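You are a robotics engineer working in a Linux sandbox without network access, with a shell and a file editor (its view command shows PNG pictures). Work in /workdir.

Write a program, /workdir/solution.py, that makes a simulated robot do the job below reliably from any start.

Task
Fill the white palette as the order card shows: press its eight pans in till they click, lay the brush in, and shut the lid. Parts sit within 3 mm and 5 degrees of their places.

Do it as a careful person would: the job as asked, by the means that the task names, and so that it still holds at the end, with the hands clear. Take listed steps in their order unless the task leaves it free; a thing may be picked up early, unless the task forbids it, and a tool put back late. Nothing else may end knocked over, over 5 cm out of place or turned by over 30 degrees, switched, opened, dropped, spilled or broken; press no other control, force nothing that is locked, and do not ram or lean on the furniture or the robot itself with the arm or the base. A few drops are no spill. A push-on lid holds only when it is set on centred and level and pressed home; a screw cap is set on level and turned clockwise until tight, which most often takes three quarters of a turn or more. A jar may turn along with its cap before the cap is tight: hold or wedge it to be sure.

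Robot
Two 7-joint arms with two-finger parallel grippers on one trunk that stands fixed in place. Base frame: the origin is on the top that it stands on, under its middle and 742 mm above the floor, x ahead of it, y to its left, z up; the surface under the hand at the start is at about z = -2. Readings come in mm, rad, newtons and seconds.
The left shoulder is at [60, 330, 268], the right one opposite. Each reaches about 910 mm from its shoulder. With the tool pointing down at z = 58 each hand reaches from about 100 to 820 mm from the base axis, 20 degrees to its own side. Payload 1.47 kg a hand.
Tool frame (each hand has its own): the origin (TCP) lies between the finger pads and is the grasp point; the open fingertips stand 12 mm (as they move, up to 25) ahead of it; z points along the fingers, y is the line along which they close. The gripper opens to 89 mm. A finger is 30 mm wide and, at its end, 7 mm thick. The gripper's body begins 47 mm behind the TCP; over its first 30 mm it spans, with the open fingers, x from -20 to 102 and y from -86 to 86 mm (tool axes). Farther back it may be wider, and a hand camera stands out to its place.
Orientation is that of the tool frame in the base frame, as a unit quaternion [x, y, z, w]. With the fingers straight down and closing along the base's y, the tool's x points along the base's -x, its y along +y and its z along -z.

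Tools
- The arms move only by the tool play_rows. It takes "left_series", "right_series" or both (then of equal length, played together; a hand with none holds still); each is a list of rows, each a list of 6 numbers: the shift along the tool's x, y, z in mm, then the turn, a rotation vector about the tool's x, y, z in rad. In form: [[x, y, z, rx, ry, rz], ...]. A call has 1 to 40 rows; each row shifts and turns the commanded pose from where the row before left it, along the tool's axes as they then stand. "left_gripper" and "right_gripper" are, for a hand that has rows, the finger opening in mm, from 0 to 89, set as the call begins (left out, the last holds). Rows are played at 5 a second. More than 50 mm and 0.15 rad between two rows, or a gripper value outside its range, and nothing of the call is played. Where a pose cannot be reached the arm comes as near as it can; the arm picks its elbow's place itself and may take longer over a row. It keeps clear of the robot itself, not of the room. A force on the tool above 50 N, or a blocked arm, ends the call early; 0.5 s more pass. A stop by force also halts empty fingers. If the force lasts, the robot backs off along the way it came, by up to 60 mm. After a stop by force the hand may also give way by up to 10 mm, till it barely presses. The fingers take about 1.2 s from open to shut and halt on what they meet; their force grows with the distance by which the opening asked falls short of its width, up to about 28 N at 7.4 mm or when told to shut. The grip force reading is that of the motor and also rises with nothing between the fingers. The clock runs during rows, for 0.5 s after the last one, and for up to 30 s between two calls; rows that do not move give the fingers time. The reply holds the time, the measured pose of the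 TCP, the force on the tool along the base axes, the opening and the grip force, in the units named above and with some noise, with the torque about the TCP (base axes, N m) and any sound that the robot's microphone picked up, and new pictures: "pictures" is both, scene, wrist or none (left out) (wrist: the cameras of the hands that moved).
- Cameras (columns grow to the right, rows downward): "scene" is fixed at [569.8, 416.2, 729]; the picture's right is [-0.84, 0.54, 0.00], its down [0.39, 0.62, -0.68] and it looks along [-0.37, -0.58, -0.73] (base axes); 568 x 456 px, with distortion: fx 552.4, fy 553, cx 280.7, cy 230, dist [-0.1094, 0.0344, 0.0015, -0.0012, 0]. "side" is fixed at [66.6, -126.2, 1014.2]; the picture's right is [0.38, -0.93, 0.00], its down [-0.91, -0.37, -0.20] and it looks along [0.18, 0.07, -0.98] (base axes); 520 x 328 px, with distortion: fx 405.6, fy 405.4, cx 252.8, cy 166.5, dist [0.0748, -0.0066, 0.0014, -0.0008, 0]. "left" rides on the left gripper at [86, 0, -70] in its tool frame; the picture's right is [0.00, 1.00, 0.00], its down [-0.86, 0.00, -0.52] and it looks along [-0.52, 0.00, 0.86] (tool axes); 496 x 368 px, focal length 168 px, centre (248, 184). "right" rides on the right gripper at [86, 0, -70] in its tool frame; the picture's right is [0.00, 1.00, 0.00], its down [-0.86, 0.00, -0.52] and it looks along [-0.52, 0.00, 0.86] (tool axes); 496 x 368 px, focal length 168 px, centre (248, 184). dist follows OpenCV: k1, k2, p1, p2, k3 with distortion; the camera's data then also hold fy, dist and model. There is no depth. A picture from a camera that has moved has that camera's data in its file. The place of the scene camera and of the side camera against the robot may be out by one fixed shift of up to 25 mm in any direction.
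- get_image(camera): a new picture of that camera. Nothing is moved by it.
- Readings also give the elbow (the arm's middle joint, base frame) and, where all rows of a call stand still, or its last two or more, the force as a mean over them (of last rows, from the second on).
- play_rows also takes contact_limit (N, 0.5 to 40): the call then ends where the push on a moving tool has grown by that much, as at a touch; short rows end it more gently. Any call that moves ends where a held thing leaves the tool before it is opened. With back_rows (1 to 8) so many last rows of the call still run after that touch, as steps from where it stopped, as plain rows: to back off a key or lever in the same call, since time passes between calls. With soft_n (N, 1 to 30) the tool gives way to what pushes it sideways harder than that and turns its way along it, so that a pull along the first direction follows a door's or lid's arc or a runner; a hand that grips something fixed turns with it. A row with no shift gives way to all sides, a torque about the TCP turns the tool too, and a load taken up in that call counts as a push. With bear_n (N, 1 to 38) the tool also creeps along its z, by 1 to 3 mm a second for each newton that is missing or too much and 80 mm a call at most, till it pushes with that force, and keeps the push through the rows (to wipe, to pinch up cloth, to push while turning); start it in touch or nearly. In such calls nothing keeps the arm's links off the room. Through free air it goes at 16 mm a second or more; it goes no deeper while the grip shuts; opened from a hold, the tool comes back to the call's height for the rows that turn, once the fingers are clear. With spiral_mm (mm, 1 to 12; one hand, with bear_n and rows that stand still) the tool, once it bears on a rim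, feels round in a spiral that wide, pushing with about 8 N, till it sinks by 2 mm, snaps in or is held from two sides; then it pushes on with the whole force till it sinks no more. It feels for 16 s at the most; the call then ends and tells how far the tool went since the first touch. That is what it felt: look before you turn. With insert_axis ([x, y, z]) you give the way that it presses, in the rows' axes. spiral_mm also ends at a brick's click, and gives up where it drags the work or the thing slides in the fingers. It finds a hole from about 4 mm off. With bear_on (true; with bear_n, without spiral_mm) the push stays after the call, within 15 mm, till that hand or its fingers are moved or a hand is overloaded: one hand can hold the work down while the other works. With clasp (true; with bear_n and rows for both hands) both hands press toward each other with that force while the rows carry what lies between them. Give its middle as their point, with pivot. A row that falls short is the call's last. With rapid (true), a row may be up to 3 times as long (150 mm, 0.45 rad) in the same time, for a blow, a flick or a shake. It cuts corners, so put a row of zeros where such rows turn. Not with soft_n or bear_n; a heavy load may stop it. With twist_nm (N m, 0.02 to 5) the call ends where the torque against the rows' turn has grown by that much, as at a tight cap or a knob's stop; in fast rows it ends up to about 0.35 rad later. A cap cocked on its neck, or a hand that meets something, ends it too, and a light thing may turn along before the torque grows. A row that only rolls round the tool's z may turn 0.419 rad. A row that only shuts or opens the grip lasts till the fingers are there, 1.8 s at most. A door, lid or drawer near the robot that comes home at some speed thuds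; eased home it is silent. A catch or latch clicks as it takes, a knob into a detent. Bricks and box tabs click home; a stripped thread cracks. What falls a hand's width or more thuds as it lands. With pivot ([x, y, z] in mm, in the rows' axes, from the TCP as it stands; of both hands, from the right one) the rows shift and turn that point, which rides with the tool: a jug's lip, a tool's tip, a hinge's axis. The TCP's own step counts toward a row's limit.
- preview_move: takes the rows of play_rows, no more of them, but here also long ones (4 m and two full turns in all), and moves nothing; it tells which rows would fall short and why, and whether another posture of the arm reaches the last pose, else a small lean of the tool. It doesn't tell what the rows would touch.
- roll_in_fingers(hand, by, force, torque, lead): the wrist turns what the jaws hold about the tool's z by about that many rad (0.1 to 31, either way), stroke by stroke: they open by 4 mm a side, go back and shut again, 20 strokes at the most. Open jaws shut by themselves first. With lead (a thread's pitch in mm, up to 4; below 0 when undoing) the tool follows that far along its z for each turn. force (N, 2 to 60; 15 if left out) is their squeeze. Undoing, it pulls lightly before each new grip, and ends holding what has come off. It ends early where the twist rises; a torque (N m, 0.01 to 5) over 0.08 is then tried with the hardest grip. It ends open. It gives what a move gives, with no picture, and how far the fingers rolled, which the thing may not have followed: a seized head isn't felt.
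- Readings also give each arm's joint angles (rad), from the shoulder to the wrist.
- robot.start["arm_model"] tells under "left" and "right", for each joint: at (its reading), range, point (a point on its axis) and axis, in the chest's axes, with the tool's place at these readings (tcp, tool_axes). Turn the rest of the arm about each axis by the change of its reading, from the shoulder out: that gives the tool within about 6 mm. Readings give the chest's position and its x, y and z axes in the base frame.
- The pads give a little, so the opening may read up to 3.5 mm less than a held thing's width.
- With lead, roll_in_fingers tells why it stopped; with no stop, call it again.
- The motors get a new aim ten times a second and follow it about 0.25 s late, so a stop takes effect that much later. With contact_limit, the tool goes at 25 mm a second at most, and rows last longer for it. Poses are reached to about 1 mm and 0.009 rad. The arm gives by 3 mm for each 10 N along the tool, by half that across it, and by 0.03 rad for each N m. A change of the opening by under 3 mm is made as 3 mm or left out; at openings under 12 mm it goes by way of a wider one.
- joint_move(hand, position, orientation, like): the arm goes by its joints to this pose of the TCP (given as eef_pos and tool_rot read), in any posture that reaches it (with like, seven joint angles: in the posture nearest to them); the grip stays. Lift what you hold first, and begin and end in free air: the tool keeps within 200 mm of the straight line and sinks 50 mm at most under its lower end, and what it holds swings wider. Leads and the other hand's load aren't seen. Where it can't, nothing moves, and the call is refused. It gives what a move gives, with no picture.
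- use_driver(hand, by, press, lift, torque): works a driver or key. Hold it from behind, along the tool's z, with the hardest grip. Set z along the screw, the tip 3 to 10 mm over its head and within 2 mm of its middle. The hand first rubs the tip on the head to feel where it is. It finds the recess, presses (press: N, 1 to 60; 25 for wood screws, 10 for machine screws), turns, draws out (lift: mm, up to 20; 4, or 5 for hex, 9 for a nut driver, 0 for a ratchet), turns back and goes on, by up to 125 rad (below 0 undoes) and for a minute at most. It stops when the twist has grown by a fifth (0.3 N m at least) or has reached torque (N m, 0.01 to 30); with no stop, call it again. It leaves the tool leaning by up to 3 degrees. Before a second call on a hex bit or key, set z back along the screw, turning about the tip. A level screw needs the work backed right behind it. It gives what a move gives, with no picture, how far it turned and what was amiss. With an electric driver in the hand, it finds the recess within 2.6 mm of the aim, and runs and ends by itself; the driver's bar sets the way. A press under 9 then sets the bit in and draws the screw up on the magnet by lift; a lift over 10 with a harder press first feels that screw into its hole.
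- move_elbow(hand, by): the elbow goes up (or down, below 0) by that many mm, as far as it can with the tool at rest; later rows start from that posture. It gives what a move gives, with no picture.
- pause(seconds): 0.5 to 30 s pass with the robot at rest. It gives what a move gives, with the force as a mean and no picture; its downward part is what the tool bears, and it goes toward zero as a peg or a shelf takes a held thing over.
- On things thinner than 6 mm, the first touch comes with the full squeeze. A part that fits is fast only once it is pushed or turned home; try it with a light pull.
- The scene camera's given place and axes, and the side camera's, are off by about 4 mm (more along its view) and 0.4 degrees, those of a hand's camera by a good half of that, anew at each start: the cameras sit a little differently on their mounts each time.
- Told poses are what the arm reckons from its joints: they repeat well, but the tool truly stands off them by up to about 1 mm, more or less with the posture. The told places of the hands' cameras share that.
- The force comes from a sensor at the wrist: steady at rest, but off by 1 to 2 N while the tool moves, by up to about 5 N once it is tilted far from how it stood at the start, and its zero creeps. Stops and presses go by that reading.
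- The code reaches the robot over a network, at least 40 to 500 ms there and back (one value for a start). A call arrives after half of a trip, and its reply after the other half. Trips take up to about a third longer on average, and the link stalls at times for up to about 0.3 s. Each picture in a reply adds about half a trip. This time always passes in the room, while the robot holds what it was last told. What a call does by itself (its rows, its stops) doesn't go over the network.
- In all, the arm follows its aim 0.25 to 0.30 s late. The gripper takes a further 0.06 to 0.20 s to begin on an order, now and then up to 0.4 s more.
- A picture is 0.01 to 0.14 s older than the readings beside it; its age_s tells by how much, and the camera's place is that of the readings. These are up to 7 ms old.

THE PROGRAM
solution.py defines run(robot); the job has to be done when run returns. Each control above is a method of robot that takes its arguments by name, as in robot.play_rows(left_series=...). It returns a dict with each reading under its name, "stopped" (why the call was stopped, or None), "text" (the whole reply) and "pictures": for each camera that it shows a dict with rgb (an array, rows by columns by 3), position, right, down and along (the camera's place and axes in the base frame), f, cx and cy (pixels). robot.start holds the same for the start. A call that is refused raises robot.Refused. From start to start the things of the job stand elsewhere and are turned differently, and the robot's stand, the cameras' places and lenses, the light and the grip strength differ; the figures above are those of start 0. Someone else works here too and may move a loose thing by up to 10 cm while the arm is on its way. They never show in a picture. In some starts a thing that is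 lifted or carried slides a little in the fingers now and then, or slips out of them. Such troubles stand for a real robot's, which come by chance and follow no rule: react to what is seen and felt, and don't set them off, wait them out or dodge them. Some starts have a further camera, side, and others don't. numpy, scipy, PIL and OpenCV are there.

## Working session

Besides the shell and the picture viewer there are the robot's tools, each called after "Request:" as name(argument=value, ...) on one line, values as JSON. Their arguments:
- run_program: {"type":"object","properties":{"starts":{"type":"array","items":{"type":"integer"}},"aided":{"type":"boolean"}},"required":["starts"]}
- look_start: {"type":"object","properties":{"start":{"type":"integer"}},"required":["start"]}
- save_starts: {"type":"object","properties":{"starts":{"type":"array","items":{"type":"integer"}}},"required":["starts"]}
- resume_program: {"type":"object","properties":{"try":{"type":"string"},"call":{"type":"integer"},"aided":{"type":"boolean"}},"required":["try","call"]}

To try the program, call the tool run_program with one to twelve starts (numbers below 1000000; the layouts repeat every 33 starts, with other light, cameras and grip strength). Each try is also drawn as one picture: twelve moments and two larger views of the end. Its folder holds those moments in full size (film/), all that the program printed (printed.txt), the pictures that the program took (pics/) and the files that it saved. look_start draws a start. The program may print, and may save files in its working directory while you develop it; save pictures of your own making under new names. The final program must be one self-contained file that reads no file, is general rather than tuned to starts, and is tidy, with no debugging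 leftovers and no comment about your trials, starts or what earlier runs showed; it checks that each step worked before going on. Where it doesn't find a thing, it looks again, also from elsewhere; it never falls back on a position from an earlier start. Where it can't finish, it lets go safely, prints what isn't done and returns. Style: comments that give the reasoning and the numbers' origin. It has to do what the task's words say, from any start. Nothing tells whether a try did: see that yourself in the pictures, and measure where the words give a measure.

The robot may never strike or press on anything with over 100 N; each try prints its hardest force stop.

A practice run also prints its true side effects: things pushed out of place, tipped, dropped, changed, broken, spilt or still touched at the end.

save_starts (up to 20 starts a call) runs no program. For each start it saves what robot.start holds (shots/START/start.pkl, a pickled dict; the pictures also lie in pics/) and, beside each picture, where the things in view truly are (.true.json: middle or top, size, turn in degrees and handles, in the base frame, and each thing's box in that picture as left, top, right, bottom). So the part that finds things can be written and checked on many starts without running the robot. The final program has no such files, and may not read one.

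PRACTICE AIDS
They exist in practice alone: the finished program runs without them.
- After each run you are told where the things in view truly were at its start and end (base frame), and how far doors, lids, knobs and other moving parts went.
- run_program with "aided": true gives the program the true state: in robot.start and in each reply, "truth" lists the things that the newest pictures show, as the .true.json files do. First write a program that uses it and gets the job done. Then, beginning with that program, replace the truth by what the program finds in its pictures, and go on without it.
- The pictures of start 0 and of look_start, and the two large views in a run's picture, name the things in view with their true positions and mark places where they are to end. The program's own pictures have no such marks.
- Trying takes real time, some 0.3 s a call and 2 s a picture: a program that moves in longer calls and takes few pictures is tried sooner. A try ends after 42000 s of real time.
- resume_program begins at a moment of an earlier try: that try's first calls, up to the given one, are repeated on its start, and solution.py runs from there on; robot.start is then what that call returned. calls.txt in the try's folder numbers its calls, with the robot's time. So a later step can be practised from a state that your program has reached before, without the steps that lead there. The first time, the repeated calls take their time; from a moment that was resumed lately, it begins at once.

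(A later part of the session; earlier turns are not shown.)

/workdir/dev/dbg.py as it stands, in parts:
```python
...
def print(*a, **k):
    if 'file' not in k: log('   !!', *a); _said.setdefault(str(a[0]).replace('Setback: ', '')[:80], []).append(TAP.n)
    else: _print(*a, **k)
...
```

Request:
run_program(starts=[283,285,286,287,288,289,290,291,317])

```text
start 283: the program ran to its end; ended at 622 s after 403 calls; force stops 0; side effects: none; picture: runs/051_start283/film.png
truly, at the start (base frame, mm): refill palette middle [269.0, 209.0, -2.0], turned -93.0 degrees; double brush middle [382.0, -179.0, -2.0], turned 73.0 degrees; white eyeshadow pan middle [156.0, -236.0, -3.0], turned 40.0 degrees; pink eyeshadow pan middle [424.0, 194.0, -3.0], turned -175.0 degrees; gold eyeshadow pan middle [194.0, 429.0, -3.0], turned 1.0 degrees; orange eyeshadow pan middle [297.0, 390.0, -3.0], turned 51.0 degrees; teal eyeshadow pan middle [378.0, 402.0, -3.0], turned -113.0 degrees; brown eyeshadow pan middle [222.0, 59.0, -3.0], turned -71.0 degrees; purple eyeshadow pan middle [153.0, -52.0, -3.0], turned -63.0 degrees; black eyeshadow pan middle [203.0, 546.0, -3.0], turned 126.0 degrees; order card middle [609.0, 199.0, 125.0], turned -92.0 degrees; refill palette lid middle [350.0, 205.0, 35.0], turned to 125.8 degrees (shut 0.0, open 135.0); green eyeshadow pan middle [287.0, -21.0, -3.0], turned -90.0 degrees; carton of brushes middle [535.0, -250.0, 37.0], turned -81.0 degrees; brush stand middle [259.0, -131.0, -1.0], turned -2.0 degrees
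truly, at the end (base frame, mm): refill palette middle [270.0, 211.0, -2.0], turned -93.0 degrees; double brush middle [292.0, 208.0, 2.0], turned -93.0 degrees; white eyeshadow pan middle [252.0, 296.0, 1.0], turned 87.0 degrees; pink eyeshadow pan middle [251.0, 272.0, 1.0], turned -93.0 degrees; gold eyeshadow pan middle [250.0, 248.0, 1.0], turned -93.0 degrees; orange eyeshadow pan middle [248.0, 224.0, 1.0], turned -93.0 degrees; teal eyeshadow pan middle [247.0, 200.0, 1.0], turned -93.0 degrees; brown eyeshadow pan middle [245.0, 176.0, 1.0], turned 87.0 degrees; purple eyeshadow pan middle [244.0, 152.0, 1.0], turned 87.0 degrees; black eyeshadow pan middle [243.0, 128.0, 1.0], turned 87.0 degrees
truly, parts that move: refill palette lid turns from 0 (shut) to 135 (open) degrees: 125.8 at the start, -0 to 133.3 on the way, -0 at the end
Setback: the white pan doesn't go into its well
The palette is filled and shut.

start 285: the program ran to its end; ended at 665 s after 384 calls; force stops 0; side effects: none; picture: runs/051_start285/film.png
truly, at the start (base frame, mm): refill palette middle [205.0, 126.0, 4.0], turned 18.0 degrees; double brush middle [243.0, -277.0, 5.0], turned 95.0 degrees; white eyeshadow pan middle [123.0, -108.0, 3.0], turned 89.0 degrees; pink eyeshadow pan middle [223.0, 332.0, 3.0], turned 3.0 degrees; gold eyeshadow pan middle [44.0, 148.0, 3.0], turned -27.0 degrees; orange eyeshadow pan middle [205.0, 269.0, 3.0], turned -175.0 degrees; teal eyeshadow pan middle [205.0, 514.0, 3.0], turned -49.0 degrees; brown eyeshadow pan middle [342.0, -208.0, 3.0], turned -10.0 degrees; purple eyeshadow pan middle [173.0, -59.0, 3.0], turned 8.0 degrees; black eyeshadow pan middle [283.0, 280.0, 3.0], turned 81.0 degrees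; order card middle [543.0, 141.0, 131.0], turned -87.0 degrees; green eyeshadow pan middle [286.0, -85.0, 3.0], turned -79.0 degrees; carton of empty palettes middle [438.0, 638.0, 53.0], turned -85.0 degrees; refill palette lid middle [180.0, 203.0, 41.0], turned to 125.8 degrees (shut 0.0, open 135.0); brush stand middle [216.0, -215.0, 6.0], turned 10.0 degrees; carton of brushes middle [572.0, -262.0, 43.0], turned -70.0 degrees
truly, at the end (base frame, mm): refill palette middle [205.0, 126.0, 4.0], turned 18.0 degrees; double brush middle [198.0, 148.0, 8.0], turned 18.0 degrees; white eyeshadow pan middle [132.0, 79.0, 7.0], turned 18.0 degrees; pink eyeshadow pan middle [154.0, 86.0, 7.0], turned 18.0 degrees; gold eyeshadow pan middle [177.0, 94.0, 7.0], turned -162.0 degrees; orange eyeshadow pan middle [200.0, 101.0, 7.0], turned -162.0 degrees; teal eyeshadow pan middle [223.0, 108.0, 7.0], turned -162.0 degrees; brown eyeshadow pan middle [246.0, 116.0, 7.0], turned -162.0 degrees; purple eyeshadow pan middle [269.0, 123.0, 7.0], turned 18.0 degrees; black eyeshadow pan middle [292.0, 130.0, 7.0], turned 18.0 degrees; blotter cup middle [65.0, 1105.0, 43.0], turned -61.0 degrees; carton of blotters middle [372.0, 992.0, 48.0], turned -90.0 degrees
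truly, parts that move: refill palette lid turns from 0 (shut) to 135 (open) degrees: 125.8 at the start, -0 to 131.2 on the way, -0 at the end
The palette is filled and shut.

start 286: the program ran to its end; ended at 829 s after 476 calls; force stops 0; side effects: none; picture: runs/051_start286/film.png
truly, at the start (base frame, mm): refill palette middle [314.0, 142.0, -2.0], turned 97.0 degrees; double brush middle [400.0, -119.0, -2.0], turned 169.0 degrees; white eyeshadow pan middle [67.0, -123.0, -3.0], turned -55.0 degrees; pink eyeshadow pan middle [169.0, 404.0, -3.0], turned 90.0 degrees; gold eyeshadow pan middle [326.0, 491.0, -3.0], turned 118.0 degrees; orange eyeshadow pan middle [192.0, 13.0, -3.0], turned -26.0 degrees; teal eyeshadow pan middle [194.0, 230.0, -3.0], turned -67.0 degrees; brown eyeshadow pan middle [148.0, 298.0, -3.0], turned 157.0 degrees; purple eyeshadow pan middle [124.0, 44.0, -3.0], turned -19.0 degrees; black eyeshadow pan middle [219.0, 174.0, -3.0], turned -146.0 degrees; order card middle [538.0, 186.0, 124.0], turned -90.0 degrees; green eyeshadow pan middle [260.0, -43.0, -3.0], turned -88.0 degrees; carton of empty palettes middle [530.0, 646.0, 47.0], turned -94.0 degrees; refill palette lid middle [234.0, 132.0, 34.0], turned to 125.8 degrees (shut 0.0, open 135.0); carton of brushes middle [514.0, -264.0, 37.0], turned -79.0 degrees; brush stand middle [235.0, -153.0, -1.0], turned 0.0 degrees
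truly, at the end (base frame, mm): refill palette middle [314.0, 142.0, -2.0], turned 97.0 degrees; double brush middle [292.0, 139.0, 1.0], turned -83.0 degrees; white eyeshadow pan middle [346.0, 62.0, 1.0], turned 97.0 degrees; pink eyeshadow pan middle [343.0, 86.0, 1.0], turned -83.0 degrees; gold eyeshadow pan middle [340.0, 109.0, 1.0], turned 97.0 degrees; orange eyeshadow pan middle [337.0, 133.0, 1.0], turned 97.0 degrees; teal eyeshadow pan middle [334.0, 157.0, 1.0], turned 97.0 degrees; brown eyeshadow pan middle [331.0, 181.0, 1.0], turned -83.0 degrees; purple eyeshadow pan middle [328.0, 205.0, 1.0], turned 97.0 degrees; black eyeshadow pan middle [325.0, 228.0, 1.0], turned -83.0 degrees
truly, parts that move: refill palette lid turns from 0 (shut) to 135 (open) degrees: 125.8 at the start, -0 to 134.4 on the way, -0 at the end
The palette is filled and shut.

start 287: the program ran to its end; ended at 630 s after 358 calls; force stops 0; side effects: none; picture: runs/051_start287/film.png
truly, at the start (base frame, mm): refill palette middle [375.0, 83.0, -3.0], turned -81.0 degrees; double brush middle [282.0, -63.0, 1.0], turned 88.0 degrees; white eyeshadow pan middle [138.0, -65.0, -4.0], turned 18.0 degrees; pink eyeshadow pan middle [75.0, 106.0, -4.0], turned 84.0 degrees; gold eyeshadow pan middle [171.0, 173.0, -4.0], turned -100.0 degrees; orange eyeshadow pan middle [183.0, -5.0, -4.0], turned 72.0 degrees; teal eyeshadow pan middle [224.0, 328.0, -4.0], turned 82.0 degrees; brown eyeshadow pan middle [229.0, 134.0, -4.0], turned 43.0 degrees; purple eyeshadow pan middle [140.0, -192.0, -4.0], turned -174.0 degrees; black eyeshadow pan middle [217.0, 67.0, -4.0], turned 149.0 degrees; order card middle [607.0, -24.0, 124.0],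 turned -92.0 degrees; refill palette lid middle [455.0, 96.0, 34.0], turned to 125.8 degrees (shut 0.0, open 135.0); green eyeshadow pan middle [288.0, -125.0, -4.0], turned -93.0 degrees; carton of brushes middle [521.0, -361.0, 36.0], turned -81.0 degrees; brush stand middle [245.0, -241.0, -2.0], turned -2.0 degrees; carton of empty palettes middle [563.0, 548.0, 46.0], turned -96.0 degrees
truly, at the end (base frame, mm): refill palette middle [375.0, 84.0, -3.0], turned -81.0 degrees; double brush middle [398.0, 86.0, 1.0], turned -81.0 degrees; white eyeshadow pan middle [340.0, 163.0, 0.0], turned 99.0 degrees; pink eyeshadow pan middle [344.0, 140.0, 0.0], turned 99.0 degrees; gold eyeshadow pan middle [348.0, 116.0, 0.0], turned -81.0 degrees; orange eyeshadow pan middle [351.0, 92.0, 0.0], turned 99.0 degrees; teal eyeshadow pan middle [355.0, 68.0, 0.0], turned 99.0 degrees; brown eyeshadow pan middle [359.0, 45.0, 0.0], turned 99.0 degrees; purple eyeshadow pan middle [362.0, 21.0, 0.0], turned -81.0 degrees; black eyeshadow pan middle [366.0, -3.0, 0.0], turned -81.0 degrees
truly, parts that move: refill palette lid turns from 0 (shut) to 135 (open) degrees: 125.8 at the start, -0 to 135 on the way, -0 at the end
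The palette is filled and shut.

start 288: the program ran to its end; ended at 692 s after 377 calls; force stops 0; side effects: none; picture: runs/051_start288/film.png
truly, at the start (base frame, mm): refill palette middle [196.0, 72.0, 3.0], turned -5.0 degrees; double brush middle [366.0, -197.0, 3.0], turned 94.0 degrees; white eyeshadow pan middle [206.0, -167.0, 2.0], turned 14.0 degrees; pink eyeshadow pan middle [179.0, 356.0, 2.0], turned 170.0 degrees; gold eyeshadow pan middle [276.0, 324.0, 2.0], turned -72.0 degrees; orange eyeshadow pan middle [207.0, -61.0, 2.0], turned 73.0 degrees; teal eyeshadow pan middle [214.0, 571.0, 2.0], turned -79.0 degrees; brown eyeshadow pan middle [335.0, 188.0, 2.0], turned 115.0 degrees; purple eyeshadow pan middle [214.0, -265.0, 2.0], turned 153.0 degrees; black eyeshadow pan middle [206.0, 457.0, 2.0], turned 144.0 degrees; order card middle [527.0, 143.0, 130.0], turned -92.0 degrees; green eyeshadow pan middle [287.0, -82.0, 2.0], turned -79.0 degrees; refill palette lid middle [202.0, 152.0, 40.0], turned to 125.8 degrees (shut 0.0, open 135.0); carton of brushes middle [574.0, -260.0, 42.0], turned -70.0 degrees; brush stand middle [280.0, -195.0, 5.0], turned 9.0 degrees; blue eyeshadow pan middle [155.0, 302.0, 2.0], turned -82.0 degrees
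truly, at the end (base frame, mm): refill palette middle [195.0, 72.0, 3.0], turned -5.0 degrees; double brush middle [198.0, 94.0, 7.0], turned 175.0 degrees; white eyeshadow pan middle [110.0, 57.0, 6.0], turned -5.0 degrees; pink eyeshadow pan middle [134.0, 55.0, 6.0], turned -5.0 degrees; gold eyeshadow pan middle [158.0, 53.0, 6.0], turned 175.0 degrees; orange eyeshadow pan middle [182.0, 51.0, 6.0], turned -5.0 degrees; teal eyeshadow pan middle [205.0, 48.0, 6.0], turned 175.0 degrees; brown eyeshadow pan middle [229.0, 46.0, 6.0], turned -5.0 degrees; purple eyeshadow pan middle [253.0, 44.0, 6.0], turned -5.0 degrees; black eyeshadow pan middle [277.0, 42.0, 6.0], turned 175.0 degrees
truly, parts that move: refill palette lid turns from 0 (shut) to 135 (open) degrees: 125.8 at the start, -0 to 129.6 on the way, -0 at the end
The palette is filled and shut.

start 289: the program ran to its end; ended at 615 s after 394 calls; force stops 0; side effects: none; picture: runs/051_start289/film.png
truly, at the start (base frame, mm): refill palette middle [287.0, 170.0, 5.0], turned -177.0 degrees; double brush middle [285.0, -191.0, 5.0], turned 142.0 degrees; white eyeshadow pan middle [254.0, -3.0, 4.0], turned -51.0 degrees; pink eyeshadow pan middle [161.0, 383.0, 4.0], turned 138.0 degrees; gold eyeshadow pan middle [463.0, 296.0, 4.0], turned -14.0 degrees; orange eyeshadow pan middle [338.0, -292.0, 4.0], turned 44.0 degrees; teal eyeshadow pan middle [395.0, 483.0, 4.0], turned 112.0 degrees; brown eyeshadow pan middle [207.0, 31.0, 4.0], turned -103.0 degrees; purple eyeshadow pan middle [111.0, -37.0, 4.0], turned -8.0 degrees; black eyeshadow pan middle [388.0, 344.0, 4.0], turned -36.0 degrees; order card middle [548.0, -16.0, 132.0], turned -101.0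 degrees; refill palette lid middle [291.0, 89.0, 42.0], turned to 125.8 degrees (shut 0.0, open 135.0); green eyeshadow pan middle [260.0, -105.0, 4.0], turned -101.0 degrees; blue eyeshadow pan middle [279.0, 300.0, 4.0], turned -104.0 degrees; carton of empty palettes middle [670.0, 510.0, 54.0], turned -107.0 degrees; brush stand middle [212.0, -207.0, 6.0], turned -13.0 degrees
truly, at the end (base frame, mm): refill palette middle [286.0, 169.0, 5.0], turned -176.0 degrees; double brush middle [287.0, 147.0, 9.0], turned -176.0 degrees; white eyeshadow pan middle [369.0, 197.0, 8.0], turned -177.0 degrees; pink eyeshadow pan middle [345.0, 195.0, 8.0], turned 4.0 degrees; gold eyeshadow pan middle [321.0, 194.0, 8.0], turned 4.0 degrees; orange eyeshadow pan middle [297.0, 192.0, 8.0], turned -176.0 degrees; teal eyeshadow pan middle [273.0, 191.0, 8.0], turned 4.0 degrees; brown eyeshadow pan middle [249.0, 189.0, 8.0], turned 4.0 degrees; purple eyeshadow pan middle [225.0, 188.0, 8.0], turned -176.0 degrees; black eyeshadow pan middle [201.0, 186.0, 8.0], turned 4.0 degrees
truly, parts that move: refill palette lid turns from 0 (shut) to 135 (open) degrees: 125.8 at the start, -0 to 130 on the way, -0 at the end
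The palette is filled and shut.

start 290: the program ran to its end; ended at 618 s after 333 calls; force stops 0; side effects: none; picture: runs/051_start290/film.png
truly, at the start (base frame, mm): refill palette middle [193.0, 78.0, 2.0], turned 154.0 degrees; double brush middle [107.0, -191.0, 2.0], turned -98.0 degrees; white eyeshadow pan middle [182.0, -75.0, 1.0], turned -69.0 degrees; pink eyeshadow pan middle [408.0, 263.0, 1.0], turned 171.0 degrees; gold eyeshadow pan middle [212.0, 308.0, 1.0], turned 167.0 degrees; orange eyeshadow pan middle [403.0, -87.0, 1.0], turned -27.0 degrees; teal eyeshadow pan middle [337.0, 309.0, 1.0], turned -179.0 degrees; brown eyeshadow pan middle [325.0, 230.0, 1.0], turned 121.0 degrees; purple eyeshadow pan middle [347.0, -166.0, 1.0], turned -83.0 degrees; black eyeshadow pan middle [243.0, 397.0, 1.0], turned -173.0 degrees; order card middle [583.0, 41.0, 128.0], turned -100.0 degrees; carton of empty palettes middle [661.0, 478.0, 51.0], turned -107.0 degrees; green eyeshadow pan middle [246.0, -133.0, 1.0], turned -101.0 degrees; blue eyeshadow pan middle [269.0, 273.0, 1.0], turned -104.0 degrees; refill palette lid middle [157.0, 5.0, 38.0], turned to 125.8 degrees (shut 0.0, open 135.0); brush stand middle [196.0, -234.0, 3.0], turned -13.0 degrees
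truly, at the end (base frame, mm): refill palette middle [193.0, 77.0, 2.0], turned 154.0 degrees; double brush middle [184.0, 57.0, 5.0], turned -26.0 degrees; white eyeshadow pan middle [278.0, 60.0, 5.0], turned -26.0 degrees; pink eyeshadow pan middle [257.0, 71.0, 5.0], turned 154.0 degrees; gold eyeshadow pan middle [235.0, 81.0, 5.0], turned 153.0 degrees; orange eyeshadow pan middle [214.0, 92.0, 5.0], turned 154.0 degrees; teal eyeshadow pan middle [192.0, 102.0, 5.0], turned 154.0 degrees; brown eyeshadow pan middle [171.0, 113.0, 5.0], turned -26.0 degrees; purple eyeshadow pan middle [149.0, 124.0, 5.0], turned 154.0 degrees; black eyeshadow pan middle [128.0, 134.0, 5.0], turned 154.0 degrees
truly, parts that move: refill palette lid turns from 0 (shut) to 135 (open) degrees: 125.8 at the start, -0 to 132.7 on the way, -0 at the end
The palette is filled and shut.

start 291: the program ran to its end; ended at 662 s after 366 calls; force stops 0; side effects: none; picture: runs/051_start291/film.png
truly, at the start (base frame, mm): refill palette middle [319.0, 142.0, 1.0], turned 169.0 degrees; double brush middle [360.0, -81.0, 1.0], turned -89.0 degrees; white eyeshadow pan middle [221.0, 284.0, 0.0], turned -47.0 degrees; pink eyeshadow pan middle [294.0, 468.0, 0.0], turned -121.0 degrees; gold eyeshadow pan middle [147.0, 128.0, 0.0], turned -141.0 degrees; orange eyeshadow pan middle [65.0, -100.0, 0.0], turned -175.0 degrees; teal eyeshadow pan middle [306.0, 404.0, 0.0], turned -108.0 degrees; brown eyeshadow pan middle [111.0, 63.0, 0.0], turned 152.0 degrees; purple eyeshadow pan middle [188.0, -20.0, 0.0], turned -166.0 degrees; black eyeshadow pan middle [181.0, 479.0, 0.0], turned 141.0 degrees; refill palette lid middle [304.0, 63.0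, 38.0], turned to 125.8 degrees (shut 0.0, open 135.0); green eyeshadow pan middle [252.0, -28.0, 0.0], turned -96.0 degrees; order card middle [623.0, 206.0, 128.0], turned -97.0 degrees; carton of empty palettes middle [613.0, 617.0, 50.0], turned -102.0 degrees; blue eyeshadow pan middle [240.0, 378.0, 0.0], turned -99.0 degrees; brush stand middle [211.0, -133.0, 2.0], turned -8.0 degrees
truly, at the end (base frame, mm): refill palette middle [319.0, 142.0, 1.0], turned 169.0 degrees; double brush middle [313.0, 121.0, 5.0], turned 169.0 degrees; white eyeshadow pan middle [406.0, 148.0, 4.0], turned 169.0 degrees; pink eyeshadow pan middle [382.0, 153.0, 4.0], turned 169.0 degrees; gold eyeshadow pan middle [359.0, 157.0, 4.0], turned -11.0 degrees; orange eyeshadow pan middle [335.0, 162.0, 4.0], turned 169.0 degrees; teal eyeshadow pan middle [312.0, 167.0, 4.0], turned 169.0 degrees; brown eyeshadow pan middle [288.0, 171.0, 4.0], turned -11.0 degrees; purple eyeshadow pan middle [265.0, 176.0, 4.0], turned 169.0 degrees; black eyeshadow pan middle [241.0, 181.0, 4.0], turned 169.0 degrees
truly, parts that move: refill palette lid turns from 0 (shut) to 135 (open) degrees: 125.8 at the start, -0 to 133.4 on the way, -0 at the end
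The palette is filled and shut.

start 317: the program ran to its end; ended at 1113 s after 569 calls; force stops 0; side effects: none; picture: runs/051_start317/film.png
truly, at the start (base frame, mm): refill palette middle [205.0, 140.0, -4.0], turned 95.0 degrees; double brush middle [256.0, -227.0, -4.0], turned -143.0 degrees; white eyeshadow pan middle [60.0, 67.0, -5.0], turned -95.0 degrees; pink eyeshadow pan middle [177.0, 455.0, -5.0], turned 140.0 degrees; gold eyeshadow pan middle [214.0, 367.0, -5.0], turned -39.0 degrees; orange eyeshadow pan middle [387.0, 260.0, -5.0], turned 146.0 degrees; teal eyeshadow pan middle [329.0, 525.0, -5.0], turned -55.0 degrees; brown eyeshadow pan middle [346.0, 32.0, -5.0], turned 111.0 degrees; purple eyeshadow pan middle [101.0, 122.0, -5.0], turned -174.0 degrees; black eyeshadow pan middle [-21.0, 391.0, -5.0], turned -27.0 degrees; order card middle [574.0, 165.0, 123.0], turned -87.0 degrees; carton of empty palettes middle [449.0, 713.0, 45.0], turned -87.0 degrees; green eyeshadow pan middle [268.0, -4.0, -5.0], turned -81.0 degrees; carton of brushes middle [548.0, -192.0, 35.0], turned -72.0 degrees; blue eyeshadow pan middle [151.0, 385.0, -5.0], turned -84.0 degrees; brush stand middle [257.0, -116.0, -3.0], turned 7.0 degrees
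truly, at the end (base frame, mm): refill palette middle [205.0, 140.0, -4.0], turned 95.0 degrees; double brush middle [183.0, 140.0, 0.0], turned -85.0 degrees; white eyeshadow pan middle [235.0, 59.0, -1.0], turned -85.0 degrees; pink eyeshadow pan middle [233.0, 83.0, -1.0], turned 95.0 degrees; gold eyeshadow pan middle [231.0, 107.0, -1.0], turned -85.0 degrees; orange eyeshadow pan middle [228.0, 131.0, -1.0], turned 95.0 degrees; teal eyeshadow pan middle [226.0, 155.0, -1.0], turned -85.0 degrees; brown eyeshadow pan middle [224.0, 178.0, -1.0], turned 96.0 degrees; purple eyeshadow pan middle [222.0, 202.0, -1.0], turned -85.0 degrees; black eyeshadow pan middle [219.0, 226.0, -1.0], turned -84.0 degrees; blotter cup middle [94.0, 1194.0, 35.0], turned -63.0 degrees; carton of empty palettes middle [449.0, 713.0, 45.0], turned -87.0 degrees
truly, parts that move: refill palette lid turns from 0 (shut) to 135 (open) degrees: 125.8 at the start, -0 to 131.7 on the way, -0 at the end
Setback: stopped (left hand): the held thing left the tool; the commanded pose is now the measured one
Setback: stopped (right hand): the held thing left the tool; the commanded pose is now the measured one
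Setback: the hand is stopped on its way to the white one
The palette is filled and shut.
```

View /workdir/runs/050_start275/film.png

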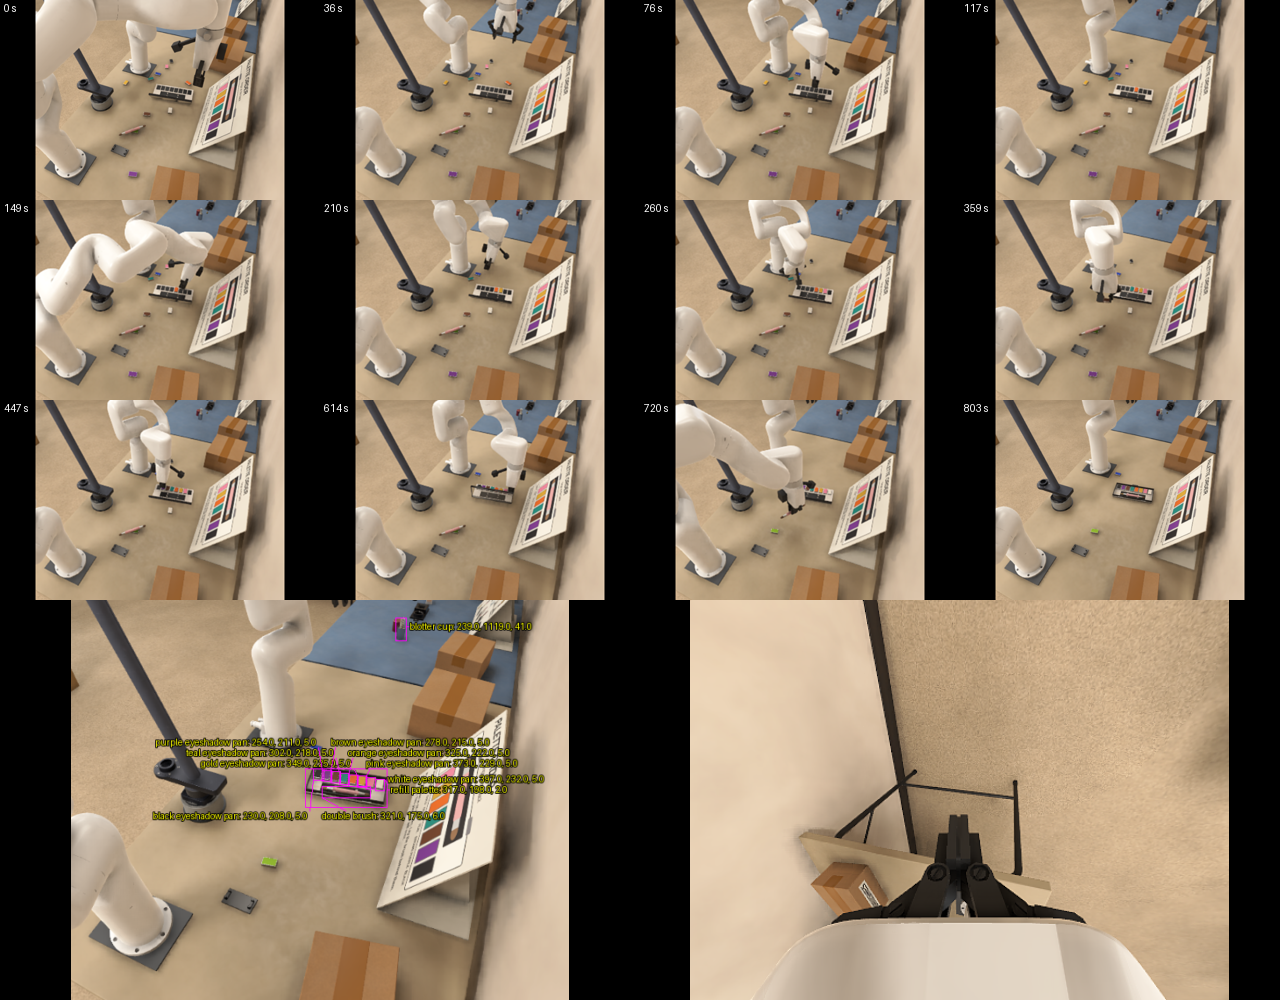

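View /workdir/runs/050_start279/film.png

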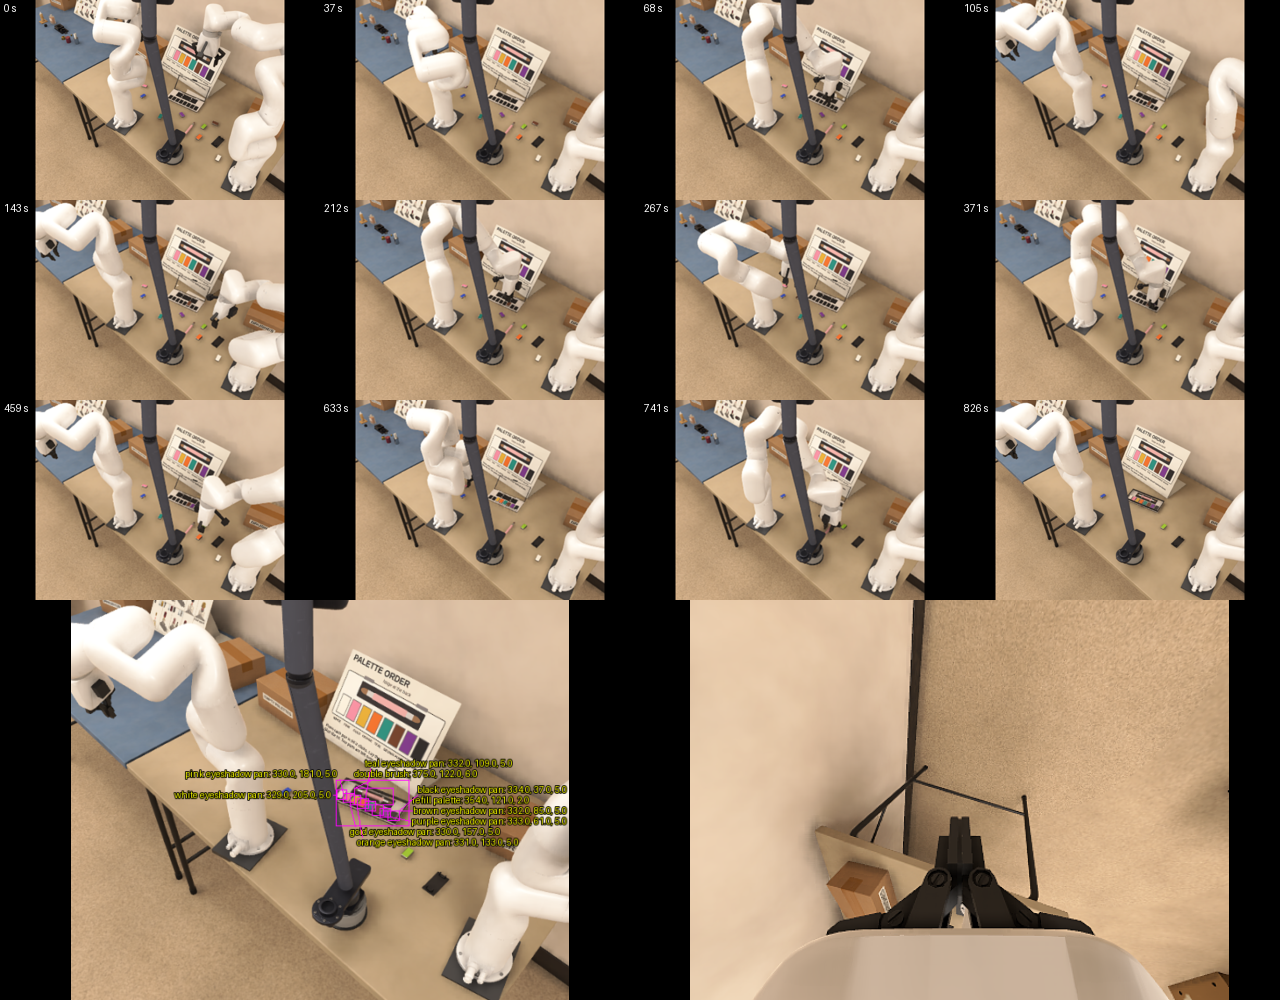

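```bash
cd /workdir && cat > tmp/chk.py <<'EOF'
import numpy as np
# palette; brush; eight pans (x y z turn), as reported at the end of each try
D = """267 323 -35 6 -57;341 -24 9 123;258 23 9 123;271 3 9 123;284 -17 9 -57;297 -37 9 -57;311 -57 9 122;324 -78 9 123;337 -98 9 -57;350 -118 9 123
268 340 -194 -1 142;326 -211 2 142;420 -227 2 -37;401 -213 2 142;382 -198 2 -38;363 -183 2 -38;345 -168 2 142;326 -154 2 142;307 -139 2 142;288 -124 2 142
269 196 -193 -1 0;196 -171 3 0;112 -216 2 -1;136 -216 2 -180;160 -216 2 -180;184 -216 2 180;208 -216 2 -180;232 -216 2 0;256 -216 2 0;280 -216 2 0
270 276 110 2 3;276 131 6 3;193 84 5 -177;217 85 5 3;241 86 5 -178;265 87 5 -178;289 88 5 -178;313 89 5 3;337 90 5 -177;361 91 5 -177
271 132 -156 4 -67;153 -148 8 -67;78 -88 7 113;88 -110 7 113;97 -132 7 -67;107 -154 7 113;116 -176 7 -67;126 -198 7 -67;135 -220 7 -67;145 -242 7 113
272 378 273 3 116;358 263 7 116;435 208 6 -64;425 230 6 -64;414 251 6 -64;403 273 6 -64;393 294 6 -64;382 316 6 116;372 337 6 -64;361 359 6 -64
273 285 184 -1 -72;306 191 3 -72;237 257 2 108;245 234 2 -72;252 211 2 108;260 189 2 108;267 166 2 108;275 143 2 108;282 120 2 -72;289 97 2 -72
274 263 -4 4 -13;268 17 8 -13;176 -7 7 -13;199 -12 7 166;222 -18 7 -13;246 -23 7 167;269 -29 7 -13;292 -34 7 -13;316 -40 7 -13;339 -45 7 -13
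275 317 198 2 -172;321 175 6 8;397 232 5 -171;373 229 5 -172;349 225 5 -172;325 222 5 8;302 218 5 9;278 215 5 -172;254 211 5 8;230 208 5 -172
276 335 -81 3 -175;337 -104 7 5;417 -51 6 -175;393 -53 6 -175;369 -55 6 5;345 -58 6 -174;321 -60 6 -175;297 -62 6 -175;273 -64 6 -175;249 -67 6 5
277 398 231 0 78;377 235 4 -102;402 144 3 77;407 168 3 78;412 191 3 -102;417 215 3 -102;422 238 3 -102;427 261 3 78;433 285 3 78;438 308 3 78
278 316 -245 4 36;303 -227 8 36;261 -313 7 36;280 -299 7 -144;300 -285 7 36;319 -271 7 36;339 -257 7 36;358 -243 7 -144;378 -229 7 36;397 -215 7 -144
279 354 121 2 -88;375 122 6 -88;329 205 5 -88;330 181 5 -89;330 157 5 92;331 133 5 -88;332 109 5 -89;332 85 5 92;333 61 5 92;334 37 5 92
280 421 -105 1 -88;442 -103 5 92;395 -22 4 92;396 -46 4 92;397 -70 4 -87;398 -94 4 92;399 -118 4 -88;400 -142 4 -88;401 -166 4 -88;401 -190 4 -87
281 267 146 2 112;246 138 6 112;320 76 5 -68;311 98 5 -68;302 121 5 -68;293 143 5 112;284 165 5 -68;275 187 5 112;266 210 5 112;257 232 5 112
282 169 84 0 -18;175 106 4 -18;82 89 3 -18;105 81 3 162;127 74 3 -18;150 66 3 162;173 59 3 -18;196 51 3 -18;219 44 3 -19;241 36 3 162
283 270 211 -2 -93;292 208 2 -93;252 296 1 87;251 272 1 -93;250 248 1 -93;248 224 1 -93;247 200 1 -93;245 176 1 87;244 152 1 87;243 128 1 87
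285 205 126 4 18;198 148 8 18;132 79 7 18;154 86 7 18;177 94 7 -162;200 101 7 -162;223 108 7 -162;246 116 7 -162;269 123 7 18;292 130 7 18
286 314 142 -2 97;292 139 1 -83;346 62 1 97;343 86 1 -83;340 109 1 97;337 133 1 97;334 157 1 97;331 181 1 -83;328 205 1 97;325 228 1 -83
287 375 84 -3 -81;398 86 1 -81;340 163 0 99;344 140 0 99;348 116 0 -81;351 92 0 99;355 68 0 99;359 45 0 99;362 21 0 -81;366 -3 0 -81
288 195 72 3 -5;198 94 7 175;110 57 6 -5;134 55 6 -5;158 53 6 175;182 51 6 -5;205 48 6 175;229 46 6 -5;253 44 6 -5;277 42 6 175
289 286 169 5 -176;287 147 9 -176;369 197 8 -177;345 195 8 4;321 194 8 4;297 192 8 -176;273 191 8 4;249 189 8 4;225 188 8 -176;201 186 8 4
290 193 77 2 154;184 57 5 -26;278 60 5 -26;257 71 5 154;235 81 5 153;214 92 5 154;192 102 5 154;171 113 5 -26;149 124 5 154;128 134 5 154
291 319 142 1 169;313 121 5 169;406 148 4 169;382 153 4 169;359 157 4 -11;335 162 4 169;312 167 4 169;288 171 4 -11;265 176 4 169;241 181 4 169
317 205 140 -4 95;183 140 0 -85;235 59 -1 -85;233 83 -1 95;231 107 -1 -85;228 131 -1 95;226 155 -1 -85;224 178 -1 96;222 202 -1 -85;219 226 -1 -84"""
for line in D.split('\n'):
    s, rest = line.split(' ', 1)
    A = np.array([[float(v) for v in t.split()] for t in rest.split(';')])
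    a = np.radians(A[0, 3]); R = np.array([[np.cos(a), np.sin(a)], [-np.sin(a), np.cos(a)]])
    uv = (A[1:, :2] - A[0, :2]) @ R.T
    want = np.array([[0, 22.3]] + [[u, -22.5] for u in np.arange(-84, 85, 24)])
    e = np.linalg.norm(uv - want, axis=1)
    t = np.abs((A[1:, 3] - A[0, 3] + 90) % 180 - 90)
    dz = A[1:, 2] - A[0, 2]
    print(s, 'brush %.1f mm dz %d | pans max %.1f mm dz %d..%d | turn max %d' % (e[0], dz[0], e[1:].max(), dz[1:].min(), dz[1:].max(), t.max()))
EOF
python tmp/chk.py; echo; grep -H Setback runs/04[89]_*/printed.txt runs/05[01]_*/printed.txt; ls -d runs/04[89]_* runs/05[01]_* | wc -l; grep -L "filled and shut" runs/04[89]_*/printed.txt runs/05[01]_*/printed.txt; cmp solution.py runs/051_start317/solution.py && echo "same file as run"; grep -nE "open\(|pickle|truth|imwrite|np\.save|np\.load" solution.py
```

```text
267 brush 1.3 mm dz 3 | pans max 0.6 mm dz 3..3 | turn max 1
268 brush 0.6 mm dz 3 | pans max 1.1 mm dz 3..3 | turn max 1
269 brush 0.3 mm dz 4 | pans max 0.5 mm dz 3..3 | turn max 1
270 brush 1.7 mm dz 4 | pans max 0.9 mm dz 3..3 | turn max 1
271 brush 0.9 mm dz 4 | pans max 0.9 mm dz 3..3 | turn max 0
272 brush 0.2 mm dz 4 | pans max 1.2 mm dz 3..3 | turn max 0
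273 brush 0.2 mm dz 4 | pans max 0.6 mm dz 3..3 | turn max 0
274 brush 0.7 mm dz 4 | pans max 1.0 mm dz 3..3 | turn max 1
275 brush 1.3 mm dz 4 | pans max 1.0 mm dz 3..3 | turn max 1
276 brush 0.8 mm dz 4 | pans max 1.2 mm dz 3..3 | turn max 1
277 brush 1.0 mm dz 4 | pans max 0.7 mm dz 3..3 | turn max 1
278 brush 0.1 mm dz 4 | pans max 1.2 mm dz 3..3 | turn max 0
279 brush 1.3 mm dz 4 | pans max 1.1 mm dz 3..3 | turn max 1
280 brush 1.8 mm dz 4 | pans max 0.6 mm dz 3..3 | turn max 1
281 brush 0.5 mm dz 4 | pans max 1.0 mm dz 3..3 | turn max 0
282 brush 1.2 mm dz 4 | pans max 1.1 mm dz 3..3 | turn max 1
283 brush 1.9 mm dz 4 | pans max 0.7 mm dz 3..3 | turn max 0
285 brush 0.8 mm dz 4 | pans max 0.9 mm dz 3..3 | turn max 0
286 brush 0.3 mm dz 3 | pans max 1.2 mm dz 3..3 | turn max 0
287 brush 1.8 mm dz 4 | pans max 0.9 mm dz 3..3 | turn max 0
288 brush 1.1 mm dz 4 | pans max 1.0 mm dz 3..3 | turn max 0
289 brush 0.6 mm dz 4 | pans max 1.0 mm dz 3..3 | turn max 1
290 brush 0.8 mm dz 3 | pans max 0.6 mm dz 3..3 | turn max 1
291 brush 2.0 mm dz 4 | pans max 0.9 mm dz 3..3 | turn max 0
317 brush 2.0 mm dz 4 | pans max 1.2 mm dz 3..3 | turn max 1

runs/048_start266/printed.txt:Setback: stopped in row 4 (left hand): the held thing left the tool; the commanded pose is now the measured one
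runs/050_start275/printed.txt:Setback: the hand is stopped on its way to the brush one
runs/050_start279/printed.txt:Setback: the load is gone
runs/050_start279/printed.txt:Setback: the fingers missed the brown one
runs/050_start282/printed.txt:Setback: stopped (right hand): the held thing left the tool; the commanded pose is now the measured one
runs/051_start283/printed.txt:Setback: the white pan doesn't go into its well
runs/051_start317/printed.txt:Setback: stopped (left hand): the held thing left the tool; the commanded pose is now the measured one
runs/051_start317/printed.txt:Setback: stopped (right hand): the held thing left the tool; the commanded pose is now the measured one
runs/051_start317/printed.txt:Setback: the hand is stopped on its way to the white one
33
same file as run
```

View /workdir/runs/051_start317/film.png

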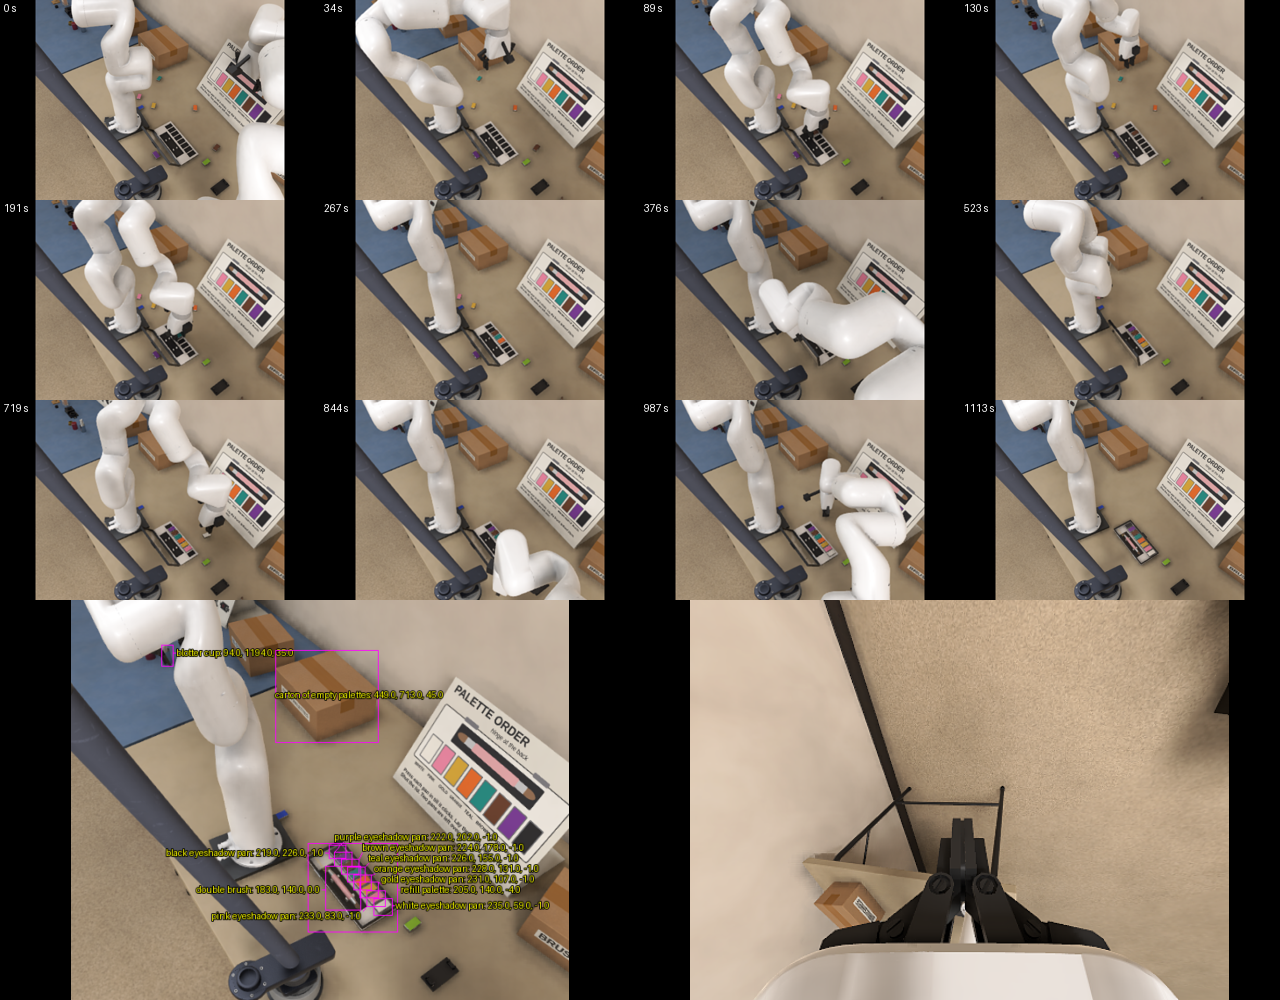

